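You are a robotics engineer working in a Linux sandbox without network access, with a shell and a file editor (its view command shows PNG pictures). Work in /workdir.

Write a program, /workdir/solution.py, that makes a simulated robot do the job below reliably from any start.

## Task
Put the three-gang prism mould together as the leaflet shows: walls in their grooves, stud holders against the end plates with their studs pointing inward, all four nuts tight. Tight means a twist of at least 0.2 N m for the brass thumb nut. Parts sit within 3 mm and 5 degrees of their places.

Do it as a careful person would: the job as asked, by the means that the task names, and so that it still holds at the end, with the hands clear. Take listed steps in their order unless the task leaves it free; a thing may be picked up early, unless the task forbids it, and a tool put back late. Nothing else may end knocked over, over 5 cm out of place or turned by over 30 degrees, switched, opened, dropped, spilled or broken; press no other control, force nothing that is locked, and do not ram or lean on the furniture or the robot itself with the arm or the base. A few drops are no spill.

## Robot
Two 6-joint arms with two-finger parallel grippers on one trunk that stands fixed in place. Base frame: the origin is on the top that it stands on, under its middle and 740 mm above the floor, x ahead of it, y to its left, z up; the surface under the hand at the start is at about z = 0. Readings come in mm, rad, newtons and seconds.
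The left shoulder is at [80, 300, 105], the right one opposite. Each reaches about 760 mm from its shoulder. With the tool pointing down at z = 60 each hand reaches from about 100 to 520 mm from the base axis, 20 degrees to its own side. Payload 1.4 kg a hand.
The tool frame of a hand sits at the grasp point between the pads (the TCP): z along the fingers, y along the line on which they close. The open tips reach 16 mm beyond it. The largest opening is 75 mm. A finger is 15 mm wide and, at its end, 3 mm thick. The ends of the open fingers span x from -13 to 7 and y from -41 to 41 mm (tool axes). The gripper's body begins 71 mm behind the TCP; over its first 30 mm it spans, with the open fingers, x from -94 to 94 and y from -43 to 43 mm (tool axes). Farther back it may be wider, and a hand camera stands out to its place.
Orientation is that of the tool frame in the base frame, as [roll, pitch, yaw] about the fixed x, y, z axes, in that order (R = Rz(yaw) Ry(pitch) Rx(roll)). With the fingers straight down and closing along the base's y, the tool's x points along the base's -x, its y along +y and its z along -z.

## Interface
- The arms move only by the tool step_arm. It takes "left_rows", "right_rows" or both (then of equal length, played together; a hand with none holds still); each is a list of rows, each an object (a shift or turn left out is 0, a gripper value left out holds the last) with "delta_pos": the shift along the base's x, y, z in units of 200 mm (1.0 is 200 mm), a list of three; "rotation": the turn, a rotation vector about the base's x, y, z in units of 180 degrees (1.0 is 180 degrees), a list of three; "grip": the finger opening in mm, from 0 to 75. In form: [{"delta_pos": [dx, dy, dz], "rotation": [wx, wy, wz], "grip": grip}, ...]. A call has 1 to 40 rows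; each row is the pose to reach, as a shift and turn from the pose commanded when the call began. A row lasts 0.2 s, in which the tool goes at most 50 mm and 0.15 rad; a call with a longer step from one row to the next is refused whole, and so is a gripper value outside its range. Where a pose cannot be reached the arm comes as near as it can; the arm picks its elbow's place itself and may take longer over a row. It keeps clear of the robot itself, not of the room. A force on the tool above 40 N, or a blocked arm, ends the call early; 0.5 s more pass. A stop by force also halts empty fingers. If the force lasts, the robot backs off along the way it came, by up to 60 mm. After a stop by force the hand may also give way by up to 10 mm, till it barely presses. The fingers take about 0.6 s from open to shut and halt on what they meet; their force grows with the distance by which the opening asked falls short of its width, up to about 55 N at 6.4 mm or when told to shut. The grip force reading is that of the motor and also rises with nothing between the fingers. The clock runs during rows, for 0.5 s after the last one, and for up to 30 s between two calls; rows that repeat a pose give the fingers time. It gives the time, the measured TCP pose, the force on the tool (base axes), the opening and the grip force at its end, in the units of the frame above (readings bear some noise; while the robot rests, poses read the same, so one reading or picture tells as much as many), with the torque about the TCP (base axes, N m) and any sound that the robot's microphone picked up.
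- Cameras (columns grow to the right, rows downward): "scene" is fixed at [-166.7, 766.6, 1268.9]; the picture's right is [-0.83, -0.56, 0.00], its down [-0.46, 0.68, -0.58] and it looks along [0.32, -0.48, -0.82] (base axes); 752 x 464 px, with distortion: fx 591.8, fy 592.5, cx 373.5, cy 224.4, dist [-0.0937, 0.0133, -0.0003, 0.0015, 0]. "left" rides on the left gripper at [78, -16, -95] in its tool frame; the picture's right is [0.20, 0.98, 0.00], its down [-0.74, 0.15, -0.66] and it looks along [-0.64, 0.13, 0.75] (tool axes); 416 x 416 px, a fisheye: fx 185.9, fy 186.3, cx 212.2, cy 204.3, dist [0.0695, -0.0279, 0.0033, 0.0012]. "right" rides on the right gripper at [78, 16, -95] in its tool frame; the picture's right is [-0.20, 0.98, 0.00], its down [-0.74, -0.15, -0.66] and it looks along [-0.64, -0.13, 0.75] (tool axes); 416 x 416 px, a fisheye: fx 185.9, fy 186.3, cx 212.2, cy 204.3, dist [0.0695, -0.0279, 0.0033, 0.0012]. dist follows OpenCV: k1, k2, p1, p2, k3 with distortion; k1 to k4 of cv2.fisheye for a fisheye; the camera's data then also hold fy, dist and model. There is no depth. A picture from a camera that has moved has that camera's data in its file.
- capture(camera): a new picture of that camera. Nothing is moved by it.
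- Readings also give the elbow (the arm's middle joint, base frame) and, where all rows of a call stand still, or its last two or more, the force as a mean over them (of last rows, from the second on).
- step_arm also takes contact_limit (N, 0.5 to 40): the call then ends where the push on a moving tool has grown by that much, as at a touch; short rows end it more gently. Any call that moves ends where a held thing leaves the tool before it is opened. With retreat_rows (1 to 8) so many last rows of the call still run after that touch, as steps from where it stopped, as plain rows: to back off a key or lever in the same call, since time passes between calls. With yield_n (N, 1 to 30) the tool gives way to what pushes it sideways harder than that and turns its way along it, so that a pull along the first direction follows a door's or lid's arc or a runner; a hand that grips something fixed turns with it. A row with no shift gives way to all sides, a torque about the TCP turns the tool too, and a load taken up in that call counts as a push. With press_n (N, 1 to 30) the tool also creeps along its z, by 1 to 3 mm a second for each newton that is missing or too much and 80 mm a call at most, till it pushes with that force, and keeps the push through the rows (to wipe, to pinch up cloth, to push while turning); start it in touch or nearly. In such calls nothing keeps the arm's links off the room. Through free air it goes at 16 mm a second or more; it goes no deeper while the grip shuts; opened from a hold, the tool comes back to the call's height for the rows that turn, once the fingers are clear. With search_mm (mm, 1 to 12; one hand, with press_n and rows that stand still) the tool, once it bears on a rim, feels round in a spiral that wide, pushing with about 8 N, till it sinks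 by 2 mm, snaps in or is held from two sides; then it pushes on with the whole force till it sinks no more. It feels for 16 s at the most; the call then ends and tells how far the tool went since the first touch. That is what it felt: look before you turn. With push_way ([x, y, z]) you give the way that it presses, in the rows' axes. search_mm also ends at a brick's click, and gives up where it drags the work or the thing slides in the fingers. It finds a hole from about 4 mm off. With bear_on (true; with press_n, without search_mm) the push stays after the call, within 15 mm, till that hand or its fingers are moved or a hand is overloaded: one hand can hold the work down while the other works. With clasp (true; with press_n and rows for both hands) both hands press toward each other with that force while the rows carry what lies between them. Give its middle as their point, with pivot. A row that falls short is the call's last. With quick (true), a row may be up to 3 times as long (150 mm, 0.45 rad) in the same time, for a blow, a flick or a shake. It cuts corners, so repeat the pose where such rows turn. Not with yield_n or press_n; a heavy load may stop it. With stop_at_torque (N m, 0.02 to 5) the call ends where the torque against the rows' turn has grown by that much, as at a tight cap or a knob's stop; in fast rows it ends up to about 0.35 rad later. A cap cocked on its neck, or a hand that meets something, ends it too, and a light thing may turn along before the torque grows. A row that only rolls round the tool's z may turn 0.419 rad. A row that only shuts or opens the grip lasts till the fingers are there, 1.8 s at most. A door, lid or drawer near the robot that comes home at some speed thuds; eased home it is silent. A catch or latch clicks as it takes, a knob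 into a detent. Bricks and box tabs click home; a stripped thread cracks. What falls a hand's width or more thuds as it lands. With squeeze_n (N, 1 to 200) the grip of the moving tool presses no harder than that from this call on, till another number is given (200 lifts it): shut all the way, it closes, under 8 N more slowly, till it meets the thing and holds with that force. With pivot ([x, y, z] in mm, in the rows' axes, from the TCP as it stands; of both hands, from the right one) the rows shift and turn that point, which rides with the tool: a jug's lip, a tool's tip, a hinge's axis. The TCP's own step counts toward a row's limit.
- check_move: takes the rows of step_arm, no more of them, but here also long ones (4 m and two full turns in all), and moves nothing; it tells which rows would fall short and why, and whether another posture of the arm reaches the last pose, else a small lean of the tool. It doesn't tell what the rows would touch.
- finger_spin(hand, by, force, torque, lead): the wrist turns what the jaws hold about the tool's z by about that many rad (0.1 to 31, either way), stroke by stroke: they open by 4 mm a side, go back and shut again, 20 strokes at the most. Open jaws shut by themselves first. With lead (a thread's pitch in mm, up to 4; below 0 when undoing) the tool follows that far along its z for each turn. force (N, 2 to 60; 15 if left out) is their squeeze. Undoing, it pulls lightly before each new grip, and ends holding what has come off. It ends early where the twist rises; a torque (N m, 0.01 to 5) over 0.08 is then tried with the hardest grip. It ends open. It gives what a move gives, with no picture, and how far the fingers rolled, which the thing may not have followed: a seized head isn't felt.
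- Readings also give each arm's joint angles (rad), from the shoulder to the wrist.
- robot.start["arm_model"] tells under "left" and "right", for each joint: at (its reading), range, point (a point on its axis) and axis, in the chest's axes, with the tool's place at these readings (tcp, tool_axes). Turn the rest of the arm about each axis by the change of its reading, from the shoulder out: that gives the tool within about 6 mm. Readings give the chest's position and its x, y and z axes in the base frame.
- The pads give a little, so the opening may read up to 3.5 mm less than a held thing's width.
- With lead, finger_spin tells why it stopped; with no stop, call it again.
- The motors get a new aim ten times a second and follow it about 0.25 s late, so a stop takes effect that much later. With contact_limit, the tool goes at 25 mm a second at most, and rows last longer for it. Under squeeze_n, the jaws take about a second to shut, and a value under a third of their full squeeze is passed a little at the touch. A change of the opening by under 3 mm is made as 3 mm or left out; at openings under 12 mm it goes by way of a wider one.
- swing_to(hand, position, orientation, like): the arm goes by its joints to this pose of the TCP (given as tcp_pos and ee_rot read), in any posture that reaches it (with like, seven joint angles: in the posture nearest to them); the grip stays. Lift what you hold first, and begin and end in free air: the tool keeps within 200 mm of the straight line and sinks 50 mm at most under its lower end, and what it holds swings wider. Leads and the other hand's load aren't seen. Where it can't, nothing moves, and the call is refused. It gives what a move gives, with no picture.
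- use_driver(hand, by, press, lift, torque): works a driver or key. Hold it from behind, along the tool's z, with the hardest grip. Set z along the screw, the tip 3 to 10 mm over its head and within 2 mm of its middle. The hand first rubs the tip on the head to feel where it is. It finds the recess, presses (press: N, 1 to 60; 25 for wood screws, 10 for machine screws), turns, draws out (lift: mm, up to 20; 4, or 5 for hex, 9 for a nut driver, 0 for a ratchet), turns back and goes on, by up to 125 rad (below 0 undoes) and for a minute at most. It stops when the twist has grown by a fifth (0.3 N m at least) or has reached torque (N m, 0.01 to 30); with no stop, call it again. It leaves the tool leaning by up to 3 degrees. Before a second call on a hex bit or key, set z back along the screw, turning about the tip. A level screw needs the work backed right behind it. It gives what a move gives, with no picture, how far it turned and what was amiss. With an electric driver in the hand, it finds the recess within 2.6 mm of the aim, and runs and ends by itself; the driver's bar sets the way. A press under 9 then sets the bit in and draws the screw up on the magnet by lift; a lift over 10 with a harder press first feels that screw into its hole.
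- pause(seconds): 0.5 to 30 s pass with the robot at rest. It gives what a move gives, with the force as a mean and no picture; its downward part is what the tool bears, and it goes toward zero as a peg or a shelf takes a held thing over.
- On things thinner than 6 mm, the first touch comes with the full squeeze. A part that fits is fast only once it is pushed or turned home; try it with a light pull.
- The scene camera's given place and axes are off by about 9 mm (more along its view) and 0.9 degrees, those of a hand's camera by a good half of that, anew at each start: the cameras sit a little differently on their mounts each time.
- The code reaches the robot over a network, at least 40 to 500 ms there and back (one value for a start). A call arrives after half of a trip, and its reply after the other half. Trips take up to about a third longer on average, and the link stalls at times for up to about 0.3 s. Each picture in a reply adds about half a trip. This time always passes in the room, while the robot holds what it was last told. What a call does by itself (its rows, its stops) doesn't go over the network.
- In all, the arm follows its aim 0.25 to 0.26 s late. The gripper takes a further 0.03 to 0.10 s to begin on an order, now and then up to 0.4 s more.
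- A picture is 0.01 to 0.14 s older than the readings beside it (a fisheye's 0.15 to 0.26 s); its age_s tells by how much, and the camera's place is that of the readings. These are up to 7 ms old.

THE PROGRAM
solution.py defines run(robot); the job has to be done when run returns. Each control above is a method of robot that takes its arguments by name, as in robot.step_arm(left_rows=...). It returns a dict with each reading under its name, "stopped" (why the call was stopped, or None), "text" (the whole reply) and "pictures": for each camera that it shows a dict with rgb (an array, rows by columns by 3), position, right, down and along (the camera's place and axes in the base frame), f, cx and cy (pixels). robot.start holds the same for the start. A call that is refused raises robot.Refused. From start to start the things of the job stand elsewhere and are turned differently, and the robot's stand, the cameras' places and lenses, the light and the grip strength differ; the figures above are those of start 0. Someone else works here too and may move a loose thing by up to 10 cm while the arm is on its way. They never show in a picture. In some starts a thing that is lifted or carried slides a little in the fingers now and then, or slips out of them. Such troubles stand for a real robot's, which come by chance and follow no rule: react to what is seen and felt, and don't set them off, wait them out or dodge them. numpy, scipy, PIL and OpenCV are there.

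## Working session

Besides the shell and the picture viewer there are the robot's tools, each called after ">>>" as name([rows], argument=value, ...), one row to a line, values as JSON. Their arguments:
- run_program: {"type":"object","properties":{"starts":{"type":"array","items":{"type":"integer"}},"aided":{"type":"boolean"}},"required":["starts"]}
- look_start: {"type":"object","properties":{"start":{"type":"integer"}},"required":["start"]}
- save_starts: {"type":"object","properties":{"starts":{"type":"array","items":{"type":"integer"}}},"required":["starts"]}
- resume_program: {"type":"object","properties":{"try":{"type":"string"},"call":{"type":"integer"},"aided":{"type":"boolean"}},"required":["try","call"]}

Start 0 reads:
t: 0.0
left_tcp_pos: [398.3, 295.0, 113.8]
left_ee_rot: [-3.134, -0.011, -3.142]
left_contact_force: [0.3, -0.2, -0.2]
left_torque: [-0.03, -0.01, 0.04]
left_gripper_width: 75.0
left_grasp_force: 0.0
left_joint angles: [0.01, 0.442, 0.0, 1.328, 1.382, 1.564, 0.01]
left_elbow: [192.7, 299.3, 343.9]
right_tcp_pos: [397.6, -295.5, 119.3]
right_ee_rot: [3.134, -0.03, 3.14]
right_contact_force: [-0.2, 0.0, -0.4]
right_torque: [0.01, -0.01, 0.02]
right_gripper_width: 75.0
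right_grasp_force: 0.1
right_joint angles: [0.009, 0.459, 0.0, 1.286, 1.426, 1.564, 0.01]
right_elbow: [196.9, -299.0, 341.9]
chest position: [0.2, 0.0, 105.1]
chest axes: [[1.0, 0.0, 0.0], [0.0, 1.0, 0.0], [0.0, 0.0, 1.0]]
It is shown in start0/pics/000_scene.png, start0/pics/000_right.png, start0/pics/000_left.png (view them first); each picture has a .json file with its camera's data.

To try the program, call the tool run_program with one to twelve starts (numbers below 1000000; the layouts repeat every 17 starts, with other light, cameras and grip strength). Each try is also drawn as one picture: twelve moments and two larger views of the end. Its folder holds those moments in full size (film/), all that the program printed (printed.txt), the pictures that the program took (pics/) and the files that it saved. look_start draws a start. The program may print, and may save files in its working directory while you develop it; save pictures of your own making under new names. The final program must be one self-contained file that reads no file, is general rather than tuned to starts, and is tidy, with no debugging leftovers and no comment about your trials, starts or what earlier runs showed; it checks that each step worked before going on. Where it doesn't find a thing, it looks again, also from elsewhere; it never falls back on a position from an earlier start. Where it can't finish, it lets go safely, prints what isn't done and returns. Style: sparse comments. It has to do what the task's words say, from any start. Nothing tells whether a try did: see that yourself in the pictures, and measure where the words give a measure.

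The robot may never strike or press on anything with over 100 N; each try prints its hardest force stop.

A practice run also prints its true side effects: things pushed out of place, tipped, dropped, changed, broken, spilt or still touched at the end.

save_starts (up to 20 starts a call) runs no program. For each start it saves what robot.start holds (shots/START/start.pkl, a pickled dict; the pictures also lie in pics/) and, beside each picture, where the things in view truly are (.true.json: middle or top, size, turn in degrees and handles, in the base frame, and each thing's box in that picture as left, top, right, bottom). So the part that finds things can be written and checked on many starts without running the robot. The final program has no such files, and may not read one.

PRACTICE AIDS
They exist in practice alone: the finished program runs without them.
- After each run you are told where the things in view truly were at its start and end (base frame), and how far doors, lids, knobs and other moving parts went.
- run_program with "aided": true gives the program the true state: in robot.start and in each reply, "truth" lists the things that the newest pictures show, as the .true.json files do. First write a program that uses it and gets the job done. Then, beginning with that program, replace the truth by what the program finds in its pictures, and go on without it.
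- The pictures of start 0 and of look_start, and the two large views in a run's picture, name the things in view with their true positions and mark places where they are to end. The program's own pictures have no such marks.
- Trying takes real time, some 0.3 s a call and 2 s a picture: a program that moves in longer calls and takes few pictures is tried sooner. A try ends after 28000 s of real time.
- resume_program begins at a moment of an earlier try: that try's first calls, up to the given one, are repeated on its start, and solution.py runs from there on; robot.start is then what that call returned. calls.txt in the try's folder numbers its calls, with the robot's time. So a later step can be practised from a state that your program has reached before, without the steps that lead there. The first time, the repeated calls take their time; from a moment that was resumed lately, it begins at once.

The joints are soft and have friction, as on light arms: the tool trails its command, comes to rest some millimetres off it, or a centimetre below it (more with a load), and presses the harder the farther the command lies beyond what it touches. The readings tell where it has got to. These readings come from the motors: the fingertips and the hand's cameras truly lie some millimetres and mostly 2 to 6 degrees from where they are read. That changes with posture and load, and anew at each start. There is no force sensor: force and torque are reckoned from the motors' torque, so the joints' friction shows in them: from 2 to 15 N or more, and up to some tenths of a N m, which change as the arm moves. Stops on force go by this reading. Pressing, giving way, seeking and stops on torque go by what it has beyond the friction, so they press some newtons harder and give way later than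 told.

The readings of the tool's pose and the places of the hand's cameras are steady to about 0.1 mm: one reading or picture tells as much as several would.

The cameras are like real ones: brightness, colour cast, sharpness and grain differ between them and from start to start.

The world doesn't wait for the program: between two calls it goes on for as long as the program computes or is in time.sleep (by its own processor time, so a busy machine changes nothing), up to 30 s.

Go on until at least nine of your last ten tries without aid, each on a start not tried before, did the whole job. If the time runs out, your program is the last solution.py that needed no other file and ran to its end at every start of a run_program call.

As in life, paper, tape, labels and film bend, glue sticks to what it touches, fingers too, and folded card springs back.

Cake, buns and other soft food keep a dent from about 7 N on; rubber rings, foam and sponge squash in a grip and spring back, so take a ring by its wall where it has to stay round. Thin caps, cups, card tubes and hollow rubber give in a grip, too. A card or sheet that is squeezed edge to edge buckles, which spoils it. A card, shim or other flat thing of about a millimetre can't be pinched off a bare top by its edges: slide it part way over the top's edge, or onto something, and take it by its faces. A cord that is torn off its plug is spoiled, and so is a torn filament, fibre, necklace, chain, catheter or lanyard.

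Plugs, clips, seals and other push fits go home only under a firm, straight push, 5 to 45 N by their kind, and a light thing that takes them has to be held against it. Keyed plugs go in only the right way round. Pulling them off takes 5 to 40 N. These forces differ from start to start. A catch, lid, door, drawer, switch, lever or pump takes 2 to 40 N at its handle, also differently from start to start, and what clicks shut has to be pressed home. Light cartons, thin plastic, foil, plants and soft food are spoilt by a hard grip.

```bash
cd /workdir; ls -laR . | head -50; cat start0/pics/*.json; nproc; free -g; python3 -c "import cv2, scipy, numpy; print(cv2.__version__, scipy.__version__, numpy.__version__)"; pip list 2>/dev/null
```

```text
.:
total 16
drwxr-xr-x  4 agent agent 4096 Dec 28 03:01 .
drwxr-xr-x 22 root  root  4096 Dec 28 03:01 ..
drwxr-xr-x  2 agent agent 4096 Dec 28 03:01 pics
drwxr-xr-x  3 agent agent 4096 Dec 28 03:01 start0

./pics:
total 8
drwxr-xr-x 2 agent agent 4096 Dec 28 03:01 .
drwxr-xr-x 4 agent agent 4096 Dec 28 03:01 ..

./start0:
total 12
drwxr-xr-x 3 agent agent 4096 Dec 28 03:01 .
drwxr-xr-x 4 agent agent 4096 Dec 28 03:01 ..
drwxr-xr-x 2 agent agent 4096 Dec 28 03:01 pics

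./start0/pics:
total 1032
drwxr-xr-x 2 agent agent   4096 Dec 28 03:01 .
drwxr-xr-x 3 agent agent   4096 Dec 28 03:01 ..
-rw-r--r-- 1 agent agent    270 Jan  1  1970 000_left.json
-rw-r--r-- 1 agent agent 234807 Jan  1  1970 000_left.png
-rw-r--r-- 1 agent agent    273 Jan  1  1970 000_right.json
-rw-r--r-- 1 agent agent 276264 Jan  1  1970 000_right.png
-rw-r--r-- 1 agent agent    275 Jan  1  1970 000_scene.json
-rw-r--r-- 1 agent agent 519656 Jan  1  1970 000_scene.png
{"position": [322.4, 279.4, 209.9], "right": [-0.2025, 0.9792, -0.004], "down": [0.7461, 0.157, 0.6471], "along": [0.6344, 0.1281, -0.7624], "f": 185.9, "cx": 212.2, "cy": 204.3, "fy": 186.3, "dist": [0.0695, -0.0279, 0.0033, 0.0012], "model": "fisheye", "age_s": 0.212}{"position": [323.3, -280.5, 215.7], "right": [0.2047, 0.9788, 0.0005], "down": [0.7579, -0.1588, 0.6329], "along": [0.6195, -0.1292, -0.7743], "f": 185.9, "cx": 212.2, "cy": 204.3, "fy": 186.3, "dist": [0.0695, -0.0279, 0.0033, 0.0012], "model": "fisheye", "age_s": 0.236}{"position": [-166.7, 766.6, 1268.9], "right": [-0.8301, -0.5577, 0.0], "down": [-0.455, 0.6773, -0.5781], "along": [0.3224, -0.4799, -0.816], "f": 591.8, "cx": 373.5, "cy": 224.4, "fy": 592.5, "dist": [-0.0937, 0.0133, -0.0003, 0.0015, 0], "model": "radial", "age_s": 0.016}2
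               total        used        free      shared  buff/cache   available
Mem:               3           0           3           0           0           3
Swap:              0           0           0
4.12.0 1.16.1 2.3.5
```

View /workdir/start0/pics/000_scene.png

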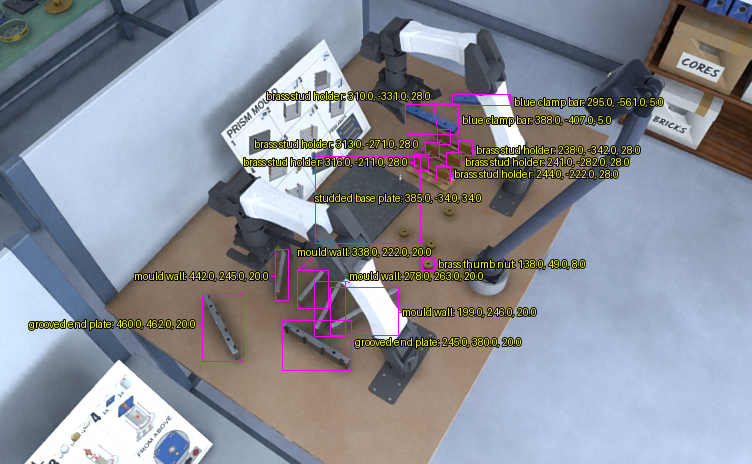

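View /workdir/start0/pics/000_right.png

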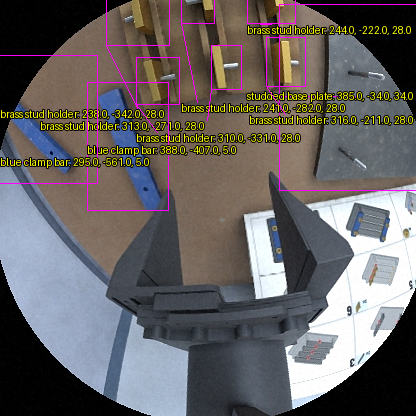

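View /workdir/start0/pics/000_left.png

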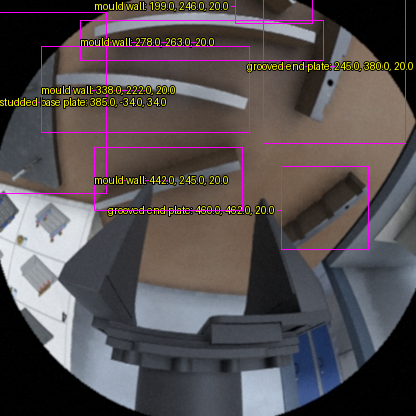

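>>> save_starts(starts=[0,1,2,3,4,5,6,7,8,9,10,11,12,13,14,15,16])

```text
shots/0: start.pkl, pics/000_scene.true.json, pics/000_right.true.json, pics/000_left.true.json
shots/1: start.pkl, pics/000_scene.true.json, pics/000_right.true.json, pics/000_left.true.json
shots/2: start.pkl, pics/000_scene.true.json, pics/000_right.true.json, pics/000_left.true.json
shots/3: start.pkl, pics/000_scene.true.json, pics/000_right.true.json, pics/000_left.true.json
shots/4: start.pkl, pics/000_scene.true.json, pics/000_right.true.json, pics/000_left.true.json
shots/5: start.pkl, pics/000_scene.true.json, pics/000_right.true.json, pics/000_left.true.json
shots/6: start.pkl, pics/000_scene.true.json, pics/000_right.true.json, pics/000_left.true.json
shots/7: start.pkl, pics/000_scene.true.json, pics/000_right.true.json, pics/000_left.true.json
shots/8: start.pkl, pics/000_scene.true.json, pics/000_right.true.json, pics/000_left.true.json
shots/9: start.pkl, pics/000_scene.true.json, pics/000_right.true.json, pics/000_left.true.json
shots/10: start.pkl, pics/000_scene.true.json, pics/000_right.true.json, pics/000_left.true.json
shots/11: start.pkl, pics/000_scene.true.json, pics/000_right.true.json, pics/000_left.true.json
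shots/12: start.pkl, pics/000_scene.true.json, pics/000_right.true.json, pics/000_left.true.json
shots/13: start.pkl, pics/000_scene.true.json, pics/000_right.true.json, pics/000_left.true.json
shots/14: start.pkl, pics/000_scene.true.json, pics/000_right.true.json, pics/000_left.true.json
shots/15: start.pkl, pics/000_scene.true.json, pics/000_right.true.json, pics/000_left.true.json
shots/16: start.pkl, pics/000_scene.true.json, pics/000_right.true.json, pics/000_left.true.json
```

```bash
cd /workdir; ls -la shots/0 shots/0/pics; cat shots/0/pics/000_scene.true.json; python3 -c "
import pickle
d=pickle.load(open('shots/0/start.pkl','rb'))
for k,v in d.items():
    if k=='pictures':
        for c,p in v.items(): print(c,{kk:(vv if kk!='rgb' else vv.shape) for kk,vv in p.items()})
    else: print(k,v)
"
```

```text
shots/0:
total 2056
drwxr-xr-x  3 agent agent    4096 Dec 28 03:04 .
drwxr-xr-x 19 agent agent    4096 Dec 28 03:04 ..
drwxr-xr-x  2 agent agent    4096 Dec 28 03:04 pics
-rw-r--r--  1 agent agent 2090072 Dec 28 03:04 start.pkl

shots/0/pics:
total 1048
drwxr-xr-x 2 agent agent   4096 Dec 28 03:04 .
drwxr-xr-x 3 agent agent   4096 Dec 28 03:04 ..
-rw-r--r-- 1 agent agent    270 Jan  1  1970 000_left.json
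-rw-r--r-- 1 agent agent 235518 Jan  1  1970 000_left.png
-rw-r--r-- 1 agent agent   2485 Jan  1  1970 000_left.true.json
-rw-r--r-- 1 agent agent    273 Jan  1  1970 000_right.json
-rw-r--r-- 1 agent agent 280195 Jan  1  1970 000_right.png
-rw-r--r-- 1 agent agent   2536 Jan  1  1970 000_right.true.json
-rw-r--r-- 1 agent agent    275 Jan  1  1970 000_scene.json
-rw-r--r-- 1 agent agent 519006 Jan  1  1970 000_scene.png
-rw-r--r-- 1 agent agent   2753 Jan  1  1970 000_scene.true.json
{"time_s": 0.0, "things": [{"name": "studded base plate", "centre": [385.0, -34.0, 34.0], "size": [250.0, 200.0, 68.0], "yaw": -96.0, "tilt": 0, "foot_top_z": [0.0, 68.0], "box": [315, 156, 420, 243]}, {"name": "grooved end plate", "centre": [460.0, 462.0, 20.0], "size": [14.0, 176.0, 40.0], "yaw": 65.0, "tilt": 0, "foot_top_z": [0.0, 40.0], "box": [202, 293, 241, 361]}, {"name": "grooved end plate", "centre": [245.0, 380.0, 20.0], "size": [14.0, 176.0, 40.0], "yaw": -90.0, "tilt": 0, "foot_top_z": [0.0, 40.0], "box": [282, 320, 351, 370]}, {"name": "mould wall", "centre": [199.0, 246.0, 20.0], "size": [183.0, 10.0, 40.0], "yaw": -115.0, "tilt": 0, "foot_top_z": [0.0, 40.0], "box": [330, 287, 398, 335]}, {"name": "mould wall", "centre": [278.0, 263.0, 20.0], "size": [183.0, 10.0, 40.0], "yaw": -80.0, "tilt": 0, "foot_top_z": [0.0, 40.0], "box": [314, 281, 345, 336]}, {"name": "mould wall", "centre": [338.0, 222.0, 20.0], "size": [183.0, 10.0, 40.0], "yaw": -91.0, "tilt": 0, "foot_top_z": [0.0, 40.0], "box": [297, 270, 328, 308]}, {"name": "mould wall", "centre": [442.0, 245.0, 20.0], "size": [183.0, 10.0, 40.0], "yaw": 120.0, "tilt": 0, "foot_top_z": [0.0, 40.0], "box": [275, 249, 288, 300]}, {"name": "brass stud holder", "centre": [244.0, -222.0, 28.0], "size": [23.0, 39.0, 39.0], "yaw": -93.0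, "tilt": 0, "foot_top_z": [8.0, 47.0], "box": [436, 166, 450, 181]}, {"name": "brass stud holder", "centre": [241.0, -282.0, 28.0], "size": [23.0, 39.0, 39.0], "yaw": -93.0, "tilt": 0, "foot_top_z": [8.0, 47.0], "box": [446, 152, 461, 167]}, {"name": "brass stud holder", "centre": [238.0, -342.0, 28.0], "size": [23.0, 39.0, 39.0], "yaw": -93.0, "tilt": 0, "foot_top_z": [8.0, 47.0], "box": [458, 140, 472, 155]}, {"name": "brass stud holder", "centre": [316.0, -211.0, 28.0], "size": [23.0, 39.0, 39.0], "yaw": 87.0, "tilt": 0, "foot_top_z": [8.0, 47.0], "box": [414, 154, 428, 170]}, {"name": "brass stud holder", "centre": [313.0, -271.0, 28.0], "size": [23.0, 39.0, 39.0], "yaw": 87.0, "tilt": 0, "foot_top_z": [8.0, 47.0], "box": [425, 142, 439, 157]}, {"name": "brass stud holder", "centre": [310.0, -331.0, 28.0], "size": [23.0, 39.0, 39.0], "yaw": 87.0, "tilt": 0, "foot_top_z": [8.0, 47.0], "box": [437, 129, 450, 144]}, {"name": "blue clamp bar", "centre": [388.0, -407.0, 5.0], "size": [30.0, 176.0, 10.0], "yaw": -91.0, "tilt": 0, "foot_top_z": [0.0, 10.0], "box": [405, 104, 458, 134]}, {"name": "blue clamp bar", "centre": [295.0, -561.0, 5.0], "size": [30.0, 176.0, 10.0], "yaw": 117.0, "tilt": 0, "foot_top_z": [0.0, 10.0], "box": [452, 94, 510, 105]}, {"name": "brass thumb nut", "centre": [138.0, 49.0, 8.0], "size": [26.0, 26.0, 16.0], "yaw": 83.0, "tilt": 0, "foot_top_z": [0.0, 16.0], "box": [422, 258, 434, 270]}]}stopped None
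text t: 0.0
left_tcp_pos: [398.3, 295.0, 113.8]
left_ee_rot: [-3.134, -0.011, -3.142]
left_contact_force: [0.3, -0.2, -0.2]
left_torque: [-0.03, -0.01, 0.04]
left_gripper_width: 75.0
left_grasp_force: 0.0
left_joint angles: [0.01, 0.442, 0.0, 1.328, 1.382, 1.564, 0.01]
left_elbow: [192.7, 299.3, 343.9]
right_tcp_pos: [397.6, -295.5, 119.3]
right_ee_rot: [3.134, -0.03, 3.14]
right_contact_force: [-0.2, 0.0, -0.4]
right_torque: [0.01, -0.01, 0.02]
right_gripper_width: 75.0
right_grasp_force: 0.1
right_joint angles: [0.009, 0.459, 0.0, 1.286, 1.426, 1.564, 0.01]
right_elbow: [196.9, -299.0, 341.9]
chest position: [0.2, 0.0, 105.1]
chest axes: [[1.0, 0.0, 0.0], [0.0, 1.0, 0.0], [0.0, 0.0, 1.0]]
t 0.0
left_tcp_pos [398.3, 295.0, 113.8]
left_ee_rot [-3.134, -0.011, -3.142]
left_contact_force [0.3, -0.2, -0.2]
left_torque [-0.03, -0.01, 0.04]
left_gripper_width 75.0
left_grasp_force 0.0
left_joint angles [0.01, 0.442, 0.0, 1.328, 1.382, 1.564, 0.01]
left_elbow [192.7, 299.3, 343.9]
right_tcp_pos [397.6, -295.5, 119.3]
right_ee_rot [3.134, -0.03, 3.14]
right_contact_force [-0.2, 0.0, -0.4]
right_torque [0.01, -0.01, 0.02]
right_gripper_width 75.0
right_grasp_force 0.1
right_joint angles [0.009, 0.459, 0.0, 1.286, 1.426, 1.564, 0.01]
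right_elbow [196.9, -299.0, 341.9]
chest position [0.2, 0.0, 105.1]
chest axes [[1.0, 0.0, 0.0], [0.0, 1.0, 0.0], [0.0, 0.0, 1.0]]
scene {'position': array([-166.7,  766.6, 1268.9]), 'right': array([-0.8301, -0.5577,  0.    ]), 'down': array([-0.455 ,  0.6773, -0.5781]), 'along': array([ 0.3224, -0.4799, -0.816 ]), 'f': 591.8, 'cx': 373.5, 'cy': 224.4, 'fy': 592.5, 'dist': array([-0.0937,  0.0133, -0.0003,  0.0015,  0.    ]), 'model': 'radial', 'age_s': 0.016, 'rgb': (464, 752, 3)}
right {'position': array([ 323.3, -280.5,  215.7]), 'right': array([2.047e-01, 9.788e-01, 5.000e-04]), 'down': array([ 0.7579, -0.1588,  0.6329]), 'along': array([ 0.6195, -0.1292, -0.7743]), 'f': 185.9, 'cx': 212.2, 'cy': 204.3, 'fy': 186.3, 'dist': array([ 0.0695, -0.0279,  0.0033,  0.0012]), 'model': 'fisheye', 'age_s': 0.236, 'rgb': (416, 416, 3)}
left {'position': array([322.4, 279.4, 209.9]), 'right': array([-0.2025,  0.9792, -0.004 ]), 'down': array([0.7461, 0.157 , 0.6471]), 'along': array([ 0.6344,  0.1281, -0.7624]), 'f': 185.9, 'cx': 212.2, 'cy': 204.3, 'fy': 186.3, 'dist': array([ 0.0695, -0.0279,  0.0033,  0.0012]), 'model': 'fisheye', 'age_s': 0.212, 'rgb': (416, 416, 3)}
arm_model {'left': {'at': [0.0103, 0.44244, 0.0, 1.32889, 1.3816, 1.56364, 0.00995], 'range': [[-2.58309, 3.01942], [-1.53589, 2.05949], [0.0, 0.0], [0.03491, 3.05433], [-1.53589, 1.53589], [0.03491, 3.10669], [-2.05949, 2.05949]], 'point': [[60.0, 300.0, -40.9], [80.0, 299.8, 0.0], [80.0, 299.8, 0.0], [193.0, 298.6, 238.6], [445.1, 296.0, 248.6], [483.7, 295.6, 174.2], [443.8, 295.8, 139.3]], 'axis': [[0.0, 0.0, -1.0], [0.0103, 0.9999, 0.0], [0.0, 0.0, 0.0], [0.0103, 0.9999, 0.0], [0.0103, 0.9999, 0.0], [0.9999, -0.0103, -0.0113], [0.0113, 0.007, 0.9999]], 'slides': [False, False, False, False, False, False, False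], 'tcp': [398.3, 294.9, 8.8], 'tool_axes': [[-0.9999, 0.0003, 0.0113], [0.0002, 1.0, -0.007], [-0.0113, -0.007, -0.9999]]}, 'right': {'at': [0.00873, 0.4592, 0.0, 1.28648, 1.42576, 1.56364, 0.00977], 'range': [[-2.58309, 3.01942], [-1.53589, 2.05949], [0.0, 0.0], [0.03491, 3.05433], [-1.53589, 1.53589], [0.03491, 3.10669], [-2.05949, 2.05949]], 'point': [[60.0, -300.0, -40.9], [80.0, -299.8, 0.0], [80.0, -299.8, 0.0], [197.0, -298.8, 236.7], [448.7, -296.6, 253.1], [486.0, -296.3, 178.0], [445.4, -296.4, 143.9]], 'axis': [[0.0, 0.0, 1.0], [-0.0087, 1.0, 0.0], [0.0, 0.0, 0.0], [-0.0087, 1.0, 0.0], [-0.0087, 1.0, 0.0], [-0.9995, -0.0087, 0.0299], [-0.0299, 0.0068, -0.9995]], 'slides': [False, False, False, False, False, False, False], 'tcp': [397.5, -295.5, 14.3], 'tool_axes': [[-0.9996, 0.0011, 0.03], [0.0013, 1.0, 0.0068], [-0.0299, 0.0068, -0.9995]]}}
```

View /workdir/shots/0/pics/000_scene.png

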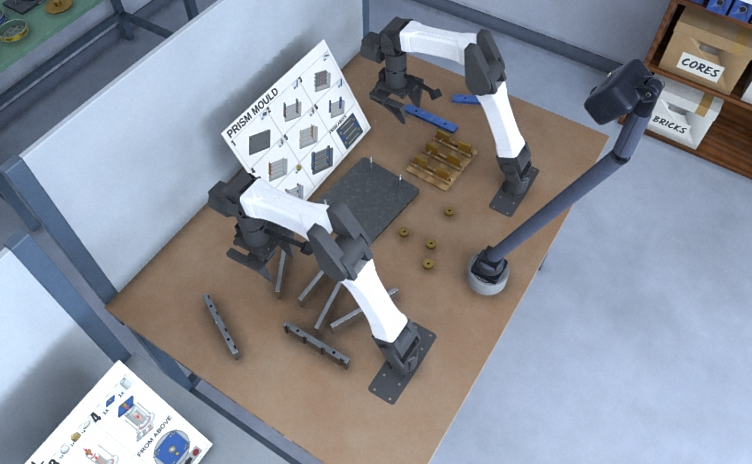

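```bash
cd /workdir; mkdir -p tmp; python3 -c "
from PIL import Image
import numpy as np
for k,grp in enumerate([range(1,7),range(7,13),range(13,17)]):
    W=Image.new('RGB',(752*2,464*3))
    for i,s in enumerate(grp):
        W.paste(Image.open(f'shots/{s}/pics/000_scene.png'),((i%2)*752,(i//2)*464))
    W.save(f'tmp/scenes{k}.png')
"
python3 -c "
import json,pickle
for s in range(17):
    d=pickle.load(open(f'shots/{s}/start.pkl','rb'))
    p=d['pictures']['scene']
    print('start',s,p['position'],p['along'],p['f'],p['rgb'].shape, d['left_tcp_pos'],d['right_tcp_pos'], d['chest position'])
    th={}
    for c in ['scene','left','right']:
        for t in json.load(open(f'shots/{s}/pics/000_{c}.true.json'))['things']:
            th[(t['name'],tuple(t['centre']))]=t
    for k in sorted(th): print('   ',k,th[k]['yaw'],th[k]['size'] if s<2 else '')
"
```

```text
start 0 [-166.7  766.6 1268.9] [ 0.3224 -0.4799 -0.816 ] 591.8 (464, 752, 3) [398.3, 295.0, 113.8] [397.6, -295.5, 119.3] [0.2, 0.0, 105.1]
    ('blue clamp bar', (295.0, -561.0, 5.0)) 117.0 [30.0, 176.0, 10.0]
    ('blue clamp bar', (388.0, -407.0, 5.0)) -91.0 [30.0, 176.0, 10.0]
    ('brass stud holder', (238.0, -342.0, 28.0)) -93.0 [23.0, 39.0, 39.0]
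    ('brass stud holder', (241.0, -282.0, 28.0)) -93.0 [23.0, 39.0, 39.0]
    ('brass stud holder', (244.0, -222.0, 28.0)) -93.0 [23.0, 39.0, 39.0]
    ('brass stud holder', (310.0, -331.0, 28.0)) 87.0 [23.0, 39.0, 39.0]
    ('brass stud holder', (313.0, -271.0, 28.0)) 87.0 [23.0, 39.0, 39.0]
    ('brass stud holder', (316.0, -211.0, 28.0)) 87.0 [23.0, 39.0, 39.0]
    ('brass thumb nut', (138.0, 49.0, 8.0)) 83.0 [26.0, 26.0, 16.0]
    ('grooved end plate', (245.0, 380.0, 20.0)) -90.0 [14.0, 176.0, 40.0]
    ('grooved end plate', (460.0, 462.0, 20.0)) 65.0 [14.0, 176.0, 40.0]
    ('mould wall', (199.0, 246.0, 20.0)) -115.0 [183.0, 10.0, 40.0]
    ('mould wall', (278.0, 263.0, 20.0)) -80.0 [183.0, 10.0, 40.0]
    ('mould wall', (338.0, 222.0, 20.0)) -91.0 [183.0, 10.0, 40.0]
    ('mould wall', (442.0, 245.0, 20.0)) 120.0 [183.0, 10.0, 40.0]
    ('studded base plate', (385.0, -34.0, 34.0)) -96.0 [250.0, 200.0, 68.0]
start 1 [ 308.9  482.6 1140.4] [ 0.0469 -0.2227 -0.9738] 519.9 (464, 752, 3) [393.2, 296.2, 139.2] [309.0, -296.1, 182.8] [-0.0, -0.0, 105.1]
    ('blue clamp bar', (-41.0, -87.0, 5.0)) 45.0 [30.0, 176.0, 10.0]
    ('blue clamp bar', (189.0, -180.0, 5.0)) 141.0 [30.0, 176.0, 10.0]
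    ('brass stud holder', (104.0, -28.0, 28.0)) -139.0 [23.0, 39.0, 39.0]
    ('brass stud holder', (149.0, 12.0, 28.0)) -139.0 [23.0, 39.0, 39.0]
    ('brass stud holder', (162.0, -72.0, 28.0)) 41.0 [23.0, 39.0, 39.0]
    ('brass stud holder', (207.0, -33.0, 28.0)) 41.0 [23.0, 39.0, 39.0]
    ('brass stud holder', (253.0, 6.0, 28.0)) 41.0 [23.0, 39.0, 39.0]
    ('brass thumb nut', (234.0, 308.0, 8.0)) -81.0 [26.0, 26.0, 16.0]
    ('brass thumb nut', (345.0, 411.0, 8.0)) 59.0 [26.0, 26.0, 16.0]
    ('grooved end plate', (693.0, 444.0, 20.0)) 49.0 [14.0, 176.0, 40.0]
    ('grooved end plate', (713.0, 519.0, 20.0)) 61.0 [14.0, 176.0, 40.0]
    ('mould wall', (492.0, 458.0, 20.0)) -155.0 [183.0, 10.0, 40.0]
    ('mould wall', (546.0, 399.0, 20.0)) -136.0 [183.0, 10.0, 40.0]
    ('mould wall', (567.0, 313.0, 20.0)) -132.0 [183.0, 10.0, 40.0]
    ('mould wall', (715.0, 258.0, 20.0)) 168.0 [183.0, 10.0, 40.0]
    ('studded base plate', (401.0, 137.0, 34.0)) -139.0 [250.0, 200.0, 68.0]
start 2 [  24.4   45.5 1116.5] [ 0.2623 -0.0862 -0.9611] 567.9 (464, 752, 3) [396.8, 295.5, 113.0] [396.2, -295.4, 119.6] [0.0, -0.1, 105.1]
    ('blue clamp bar', (312.0, -446.0, 5.0)) 76.0 
    ('blue clamp bar', (416.0, -279.0, 5.0)) 6.0 
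    ('brass stud holder', (248.0, -344.0, 28.0)) -100.0 
    ('brass stud holder', (259.0, -285.0, 28.0)) -100.0 
    ('brass stud holder', (270.0, -226.0, 28.0)) -100.0 
    ('brass stud holder', (322.0, -343.0, 28.0)) 80.0 
    ('brass stud holder', (333.0, -284.0, 28.0)) 80.0 
    ('brass stud holder', (343.0, -225.0, 28.0)) 80.0 
    ('brass thumb nut', (117.0, 81.0, 8.0)) -120.0 
    ('grooved end plate', (260.0, 481.0, 20.0)) 111.0 
    ('grooved end plate', (332.0, 383.0, 20.0)) 76.0 
    ('mould wall', (242.0, 239.0, 20.0)) -71.0 
    ('mould wall', (312.0, 236.0, 20.0)) -91.0 
    ('mould wall', (379.0, 222.0, 20.0)) -88.0 
    ('mould wall', (512.0, 271.0, 20.0)) 41.0 
    ('studded base plate', (366.0, -28.0, 34.0)) -95.0 
start 3 [-116.2  646.8  803.4] [ 0.4267 -0.5823 -0.692 ] 531.3 (464, 752, 3) [397.0, 294.8, 128.6] [399.2, -296.2, 125.7] [0.1, 0.0, 105.0]
    ('blue clamp bar', (443.0, -501.0, 5.0)) -92.0 
    ('brass stud holder', (304.0, -280.0, 28.0)) -88.0 
    ('brass stud holder', (306.0, -340.0, 28.0)) -88.0 
    ('brass stud holder', (307.0, -400.0, 28.0)) -88.0 
    ('brass stud holder', (376.0, -263.0, 28.0)) 92.0 
    ('brass stud holder', (377.0, -323.0, 28.0)) 92.0 
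    ('brass stud holder', (435.0, -348.0, 12.0)) 160.0 
    ('brass thumb nut', (137.0, -57.0, 8.0)) -148.0 
    ('brass thumb nut', (238.0, -16.0, 8.0)) 89.0 
    ('grooved end plate', (231.0, 317.0, 20.0)) 84.0 
    ('grooved end plate', (397.0, 420.0, 20.0)) 52.0 
    ('mould wall', (217.0, 189.0, 20.0)) -82.0 
    ('mould wall', (288.0, 167.0, 20.0)) -108.0 
    ('mould wall', (361.0, 164.0, 20.0)) -85.0 
    ('mould wall', (531.0, 253.0, 20.0)) -120.0 
    ('studded base plate', (385.0, -78.0, 34.0)) -84.0 
start 4 [-390.3  720.7 1137.6] [ 0.4544 -0.4944 -0.741 ] 591.8 (464, 752, 3) [395.8, 295.2, 114.9] [394.7, -296.1, 121.5] [-0.0, 0.0, 104.9]
    ('blue clamp bar', (155.0, -490.0, 5.0)) -108.0 
    ('blue clamp bar', (234.0, -616.0, 5.0)) 103.0 
    ('brass stud holder', (267.0, -360.0, 28.0)) -114.0 
    ('brass stud holder', (291.0, -306.0, 28.0)) -114.0 
    ('brass stud holder', (315.0, -251.0, 28.0)) -114.0 
    ('brass stud holder', (338.0, -376.0, 28.0)) 66.0 
    ('brass stud holder', (363.0, -321.0, 28.0)) 66.0 
    ('brass stud holder', (387.0, -266.0, 28.0)) 66.0 
    ('brass thumb nut', (96.0, 75.0, 8.0)) -20.0 
    ('grooved end plate', (248.0, 313.0, 20.0)) 88.0 
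    ('grooved end plate', (267.0, 428.0, 20.0)) -44.0 
    ('mould wall', (190.0, 152.0, 20.0)) -85.0 
    ('mould wall', (274.0, 177.0, 20.0)) -86.0 
    ('mould wall', (318.0, 183.0, 20.0)) -88.0 
    ('mould wall', (403.0, 184.0, 20.0)) -80.0 
    ('studded base plate', (323.0, -59.0, 34.0)) -88.0 
start 5 [ -80.6   38.4 1159.3] [ 0.3323 -0.0526 -0.9417] 586.2 (464, 752, 3) [397.9, 295.6, 112.0] [398.4, -295.5, 119.0] [0.0, -0.1, 105.1]
    ('blue clamp bar', (253.0, -431.0, 5.0)) 96.0 
    ('blue clamp bar', (275.0, -538.0, 5.0)) -125.0 
    ('brass stud holder', (303.0, -344.0, 28.0)) -94.0 
    ('brass stud holder', (307.0, -285.0, 28.0)) -94.0 
    ('brass stud holder', (311.0, -225.0, 28.0)) -94.0 
    ('brass stud holder', (380.0, -275.0, 28.0)) 86.0 
    ('brass stud holder', (384.0, -215.0, 28.0)) 86.0 
    ('brass stud holder', (410.0, -345.0, 20.0)) 162.0 
    ('brass thumb nut', (266.0, 122.0, 8.0)) 89.0 
    ('grooved end plate', (298.0, 498.0, 20.0)) 120.0 
    ('grooved end plate', (415.0, 410.0, 20.0)) 88.0 
    ('mould wall', (187.0, 226.0, 20.0)) -102.0 
    ('mould wall', (297.0, 248.0, 20.0)) -101.0 
    ('mould wall', (370.0, 248.0, 20.0)) -95.0 
    ('mould wall', (466.0, 208.0, 20.0)) -103.0 
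    ('studded base plate', (366.0, -35.0, 34.0)) -89.0 
start 6 [-251.1  866.2  944.9] [ 0.4326 -0.6354 -0.6397] 591.8 (464, 752, 3) [397.4, 295.2, 112.6] [397.6, -295.8, 119.0] [0.0, 0.1, 105.1]
    ('blue clamp bar', (320.0, -557.0, 5.0)) 105.0 
    ('blue clamp bar', (337.0, -644.0, 5.0)) 93.0 
    ('brass stud holder', (295.0, -440.0, 28.0)) -104.0 
    ('brass stud holder', (310.0, -382.0, 28.0)) -104.0 
    ('brass stud holder', (325.0, -323.0, 28.0)) -104.0 
    ('brass stud holder', (368.0, -443.0, 28.0)) 76.0 
    ('brass stud holder', (383.0, -385.0, 28.0)) 76.0 
    ('brass stud holder', (398.0, -327.0, 28.0)) 76.0 
    ('brass thumb nut', (198.0, 0.0, 8.0)) 5.0 
    ('grooved end plate', (240.0, 296.0, 20.0)) 73.0 
    ('grooved end plate', (445.0, 369.0, 20.0)) -120.0 
    ('mould wall', (224.0, 118.0, 20.0)) 107.0 
    ('mould wall', (314.0, 138.0, 20.0)) -85.0 
    ('mould wall', (354.0, 158.0, 20.0)) -94.0 
    ('mould wall', (527.0, 148.0, 20.0)) 29.0 
    ('studded base plate', (386.0, -104.0, 34.0)) -93.0 
start 7 [ -80.   232.2 1150.1] [ 0.3297 -0.1893 -0.9249] 591.8 (464, 752, 3) [395.8, 294.8, 113.1] [396.4, -295.3, 120.1] [-0.1, 0.1, 105.2]
    ('blue clamp bar', (247.0, -518.0, 5.0)) -65.0 
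    ('blue clamp bar', (434.0, -468.0, 5.0)) -28.0 
    ('brass stud holder', (197.0, -184.0, 20.0)) 104.0 
    ('brass stud holder', (252.0, -339.0, 28.0)) -87.0 
    ('brass stud holder', (255.0, -399.0, 28.0)) -87.0 
    ('brass stud holder', (320.0, -261.0, 28.0)) 93.0 
    ('brass stud holder', (323.0, -321.0, 28.0)) 93.0 
    ('brass stud holder', (326.0, -381.0, 28.0)) 93.0 
    ('brass thumb nut', (142.0, 173.0, 8.0)) 120.0 
    ('grooved end plate', (269.0, 420.0, 20.0)) 87.0 
    ('grooved end plate', (421.0, 497.0, 20.0)) 110.0 
    ('mould wall', (247.0, 289.0, 20.0)) -95.0 
    ('mould wall', (331.0, 253.0, 20.0)) -91.0 
    ('mould wall', (374.0, 249.0, 20.0)) -86.0 
    ('mould wall', (466.0, 271.0, 20.0)) 101.0 
    ('studded base plate', (387.0, -43.0, 34.0)) -96.0 
start 8 [-232.4 -478.2  907.6] [ 0.4614  0.4187 -0.7822] 529.2 (464, 752, 3) [398.7, 295.2, 113.0] [397.0, -295.4, 119.2] [-0.0, -0.1, 105.0]
    ('blue clamp bar', (326.0, -476.0, 5.0)) 85.0 
    ('blue clamp bar', (390.0, -381.0, 5.0)) -89.0 
    ('brass stud holder', (236.0, -183.0, 28.0)) -83.0 
    ('brass stud holder', (243.0, -243.0, 28.0)) -83.0 
    ('brass stud holder', (250.0, -302.0, 28.0)) -83.0 
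    ('brass stud holder', (306.0, -160.0, 28.0)) 97.0 
    ('brass stud holder', (313.0, -219.0, 28.0)) 97.0 
    ('brass stud holder', (320.0, -279.0, 28.0)) 97.0 
    ('brass thumb nut', (163.0, 158.0, 8.0)) 21.0 
    ('grooved end plate', (258.0, 482.0, 20.0)) 71.0 
    ('grooved end plate', (322.0, 568.0, 20.0)) -109.0 
    ('mould wall', (225.0, 271.0, 20.0)) -106.0 
    ('mould wall', (308.0, 332.0, 20.0)) -91.0 
    ('mould wall', (372.0, 332.0, 20.0)) -75.0 
    ('mould wall', (488.0, 482.0, 20.0)) -48.0 
    ('studded base plate', (383.0, 91.0, 34.0)) -93.0 
start 9 [-210.6 -752.3 1178.8] [ 0.3222  0.4697 -0.8219] 591.8 (464, 752, 3) [397.0, 295.5, 113.4] [397.3, -295.9, 119.7] [0.2, -0.1, 105.0]
    ('blue clamp bar', (264.0, -490.0, 5.0)) 106.0 
    ('blue clamp bar', (465.0, -439.0, 5.0)) 112.0 
    ('brass stud holder', (246.0, -250.0, 28.0)) -84.0 
    ('brass stud holder', (252.0, -310.0, 28.0)) -84.0 
    ('brass stud holder', (258.0, -370.0, 28.0)) -84.0 
    ('brass stud holder', (316.0, -228.0, 28.0)) 96.0 
    ('brass stud holder', (322.0, -288.0, 28.0)) 96.0 
    ('brass stud holder', (328.0, -348.0, 28.0)) 96.0 
    ('brass thumb nut', (38.0, 138.0, 8.0)) -66.0 
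    ('grooved end plate', (164.0, 449.0, 20.0)) -107.0 
    ('grooved end plate', (356.0, 400.0, 20.0)) 87.0 
    ('mould wall', (146.0, 207.0, 20.0)) -96.0 
    ('mould wall', (229.0, 221.0, 20.0)) -88.0 
    ('mould wall', (338.0, 258.0, 20.0)) -58.0 
    ('mould wall', (445.0, 238.0, 20.0)) -93.0 
    ('studded base plate', (328.0, -38.0, 34.0)) -79.0 
start 10 [-472.3 1043.2 1417.1] [ 0.394  -0.5384 -0.7449] 591.8 (464, 752, 3) [397.5, 295.4, 124.2] [397.6, -295.6, 126.3] [0.0, 0.1, 105.0]
    ('blue clamp bar', (177.0, -440.0, 5.0)) -89.0 
    ('blue clamp bar', (367.0, -514.0, 5.0)) 39.0 
    ('brass stud holder', (266.0, -363.0, 28.0)) -91.0 
    ('brass stud holder', (266.0, -303.0, 28.0)) -91.0 
    ('brass stud holder', (267.0, -243.0, 28.0)) -91.0 
    ('brass stud holder', (339.0, -289.0, 28.0)) 89.0 
    ('brass stud holder', (339.0, -229.0, 28.0)) 89.0 
    ('brass stud holder', (477.0, -378.0, 20.0)) -44.0 
    ('brass thumb nut', (128.0, 48.0, 8.0)) 168.0 
    ('grooved end plate', (215.0, 496.0, 20.0)) -50.0 
    ('grooved end plate', (357.0, 394.0, 20.0)) 84.0 
    ('mould wall', (261.0, 224.0, 20.0)) -100.0 
    ('mould wall', (304.0, 206.0, 20.0)) -90.0 
    ('mould wall', (335.0, 260.0, 20.0)) -88.0 
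    ('mould wall', (454.0, 291.0, 20.0)) -141.0 
    ('studded base plate', (354.0, -44.0, 34.0)) -82.0 
start 11 [ -93.4  169.2 1511.9] [ 0.21   -0.1263 -0.9695] 591.8 (464, 752, 3) [399.2, 295.1, 119.6] [396.8, -295.4, 119.4] [-0.1, -0.0, 104.9]
    ('blue clamp bar', (198.0, -532.0, 5.0)) 170.0 
    ('blue clamp bar', (468.0, -459.0, 5.0)) 124.0 
    ('brass stud holder', (263.0, -353.0, 28.0)) -93.0 
    ('brass stud holder', (266.0, -294.0, 28.0)) -93.0 
    ('brass stud holder', (269.0, -234.0, 28.0)) -93.0 
    ('brass stud holder', (336.0, -342.0, 28.0)) 87.0 
    ('brass stud holder', (339.0, -282.0, 28.0)) 87.0 
    ('brass stud holder', (342.0, -222.0, 28.0)) 87.0 
    ('brass thumb nut', (95.0, -10.0, 8.0)) -70.0 
    ('grooved end plate', (155.0, 475.0, 20.0)) 120.0 
    ('grooved end plate', (344.0, 411.0, 20.0)) 72.0 
    ('mould wall', (247.0, 160.0, 20.0)) -89.0 
    ('mould wall', (304.0, 224.0, 20.0)) -95.0 
    ('mould wall', (356.0, 232.0, 20.0)) 84.0 
    ('mould wall', (405.0, 225.0, 20.0)) -86.0 
    ('studded base plate', (399.0, -50.0, 34.0)) -93.0 
start 12 [-161.   243.5 1445.9] [ 0.2931 -0.1792 -0.9391] 591.8 (464, 752, 3) [397.8, 295.2, 125.6] [398.7, -295.4, 127.5] [0.1, 0.1, 104.9]
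    ('blue clamp bar', (224.0, -288.0, 5.0)) -176.0 
    ('blue clamp bar', (258.0, -534.0, 5.0)) -125.0 
    ('brass stud holder', (297.0, -366.0, 28.0)) -96.0 
    ('brass stud holder', (304.0, -307.0, 28.0)) -96.0 
    ('brass stud holder', (306.0, -194.0, 24.0)) -5.0 
    ('brass stud holder', (377.0, -300.0, 28.0)) 84.0 
    ('brass stud holder', (415.0, -363.0, 24.0)) 87.0 
    ('brass stud holder', (423.0, -205.0, 20.0)) 149.0 
    ('brass thumb nut', (77.0, 23.0, 8.0)) 45.0 
    ('grooved end plate', (248.0, 401.0, 20.0)) 91.0 
    ('grooved end plate', (263.0, 463.0, 20.0)) 73.0 
    ('mould wall', (221.0, 121.0, 20.0)) -102.0 
    ('mould wall', (297.0, 205.0, 20.0)) -74.0 
    ('mould wall', (376.0, 207.0, 20.0)) -81.0 
    ('mould wall', (491.0, 263.0, 20.0)) 97.0 
    ('studded base plate', (399.0, -29.0, 34.0)) -90.0 
start 13 [-166.   811.9  499. ] [ 0.4864 -0.7537 -0.4421] 558.7 (464, 752, 3) [396.2, 295.7, 114.0] [395.1, -295.9, 121.1] [0.0, 0.1, 105.2]
    ('blue clamp bar', (284.0, -551.0, 5.0)) 127.0 
    ('blue clamp bar', (300.0, -429.0, 5.0)) 88.0 
    ('brass stud holder', (220.0, -321.0, 28.0)) -118.0 
    ('brass stud holder', (248.0, -268.0, 28.0)) -118.0 
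    ('brass stud holder', (276.0, -214.0, 28.0)) -118.0 
    ('brass stud holder', (291.0, -341.0, 28.0)) 62.0 
    ('brass stud holder', (319.0, -288.0, 28.0)) 62.0 
    ('brass stud holder', (347.0, -235.0, 28.0)) 62.0 
    ('brass thumb nut', (88.0, 117.0, 8.0)) 102.0 
    ('grooved end plate', (318.0, 466.0, 20.0)) -67.0 
    ('grooved end plate', (388.0, 395.0, 20.0)) 95.0 
    ('mould wall', (243.0, 212.0, 20.0)) -95.0 
    ('mould wall', (326.0, 250.0, 20.0)) -102.0 
    ('mould wall', (387.0, 245.0, 20.0)) -88.0 
    ('mould wall', (506.0, 307.0, 20.0)) 21.0 
    ('studded base plate', (349.0, -23.0, 34.0)) -88.0 
start 14 [-211.9  594.9  748.9] [ 0.4725 -0.565  -0.6764] 516.5 (464, 752, 3) [396.4, 295.1, 113.1] [398.5, -295.2, 119.3] [0.0, -0.1, 104.9]
    ('blue clamp bar', (346.0, -625.0, 5.0)) -124.0 
    ('blue clamp bar', (438.0, -524.0, 5.0)) -86.0 
    ('brass stud holder', (167.0, -400.0, 20.0)) 130.0 
    ('brass stud holder', (252.0, -346.0, 28.0)) -91.0 
    ('brass stud holder', (252.0, -286.0, 28.0)) -91.0 
    ('brass stud holder', (324.0, -272.0, 28.0)) 89.0 
    ('brass stud holder', (435.0, -285.0, 20.0)) -64.0 
    ('brass stud holder', (444.0, -437.0, 20.0)) -179.0 
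    ('brass thumb nut', (192.0, 53.0, 8.0)) -91.0 
    ('grooved end plate', (272.0, 408.0, 20.0)) 121.0 
    ('grooved end plate', (281.0, 316.0, 20.0)) 96.0 
    ('mould wall', (115.0, 62.0, 20.0)) -115.0 
    ('mould wall', (265.0, 193.0, 20.0)) -81.0 
    ('mould wall', (323.0, 154.0, 20.0)) -98.0 
    ('mould wall', (508.0, 280.0, 20.0)) -139.0 
    ('studded base plate', (341.0, -90.0, 34.0)) -90.0 
start 15 [-345.2  882.6 1001.7] [ 0.4801 -0.593  -0.6464] 591.8 (464, 752, 3) [397.9, 295.1, 107.2] [398.2, -294.9, 129.3] [0.0, -0.0, 105.0]
    ('blue clamp bar', (231.0, -478.0, 5.0)) -78.0 
    ('blue clamp bar', (525.0, -510.0, 5.0)) 152.0 
    ('brass stud holder', (289.0, -234.0, 28.0)) -86.0 
    ('brass stud holder', (293.0, -294.0, 28.0)) -86.0 
    ('brass stud holder', (297.0, -354.0, 28.0)) -86.0 
    ('brass stud holder', (360.0, -215.0, 28.0)) 94.0 
    ('brass stud holder', (364.0, -275.0, 28.0)) 94.0 
    ('brass stud holder', (368.0, -334.0, 28.0)) 94.0 
    ('brass thumb nut', (100.0, 42.0, 8.0)) -123.0 
    ('grooved end plate', (231.0, 362.0, 20.0)) 90.0 
    ('grooved end plate', (350.0, 480.0, 20.0)) 41.0 
    ('mould wall', (268.0, 217.0, 20.0)) -90.0 
    ('mould wall', (309.0, 229.0, 20.0)) -92.0 
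    ('mould wall', (374.0, 214.0, 20.0)) -93.0 
    ('mould wall', (548.0, 254.0, 20.0)) -170.0 
    ('studded base plate', (356.0, -41.0, 34.0)) -96.0 
start 16 [ -38.1   87.7 1176.2] [ 0.288  -0.0654 -0.9554] 591.8 (464, 752, 3) [397.2, 295.2, 112.9] [395.7, -295.7, 119.8] [-0.2, -0.1, 104.8]
    ('blue clamp bar', (82.0, -424.0, 5.0)) 100.0 
    ('blue clamp bar', (516.0, -392.0, 5.0)) 122.0 
    ('brass stud holder', (268.0, -239.0, 28.0)) -86.0 
    ('brass stud holder', (272.0, -299.0, 28.0)) -86.0 
    ('brass stud holder', (277.0, -358.0, 28.0)) -86.0 
    ('brass stud holder', (339.0, -219.0, 28.0)) 94.0 
    ('brass stud holder', (343.0, -279.0, 28.0)) 94.0 
    ('brass stud holder', (347.0, -338.0, 28.0)) 94.0 
    ('brass thumb nut', (64.0, 105.0, 8.0)) 67.0 
    ('grooved end plate', (150.0, 479.0, 20.0)) -137.0 
    ('grooved end plate', (343.0, 395.0, 20.0)) 109.0 
    ('mould wall', (206.0, 256.0, 20.0)) -85.0 
    ('mould wall', (302.0, 229.0, 20.0)) -77.0 
    ('mould wall', (358.0, 240.0, 20.0)) -89.0 
    ('mould wall', (492.0, 314.0, 20.0)) -16.0 
    ('studded base plate', (379.0, -35.0, 34.0)) -85.0 
```

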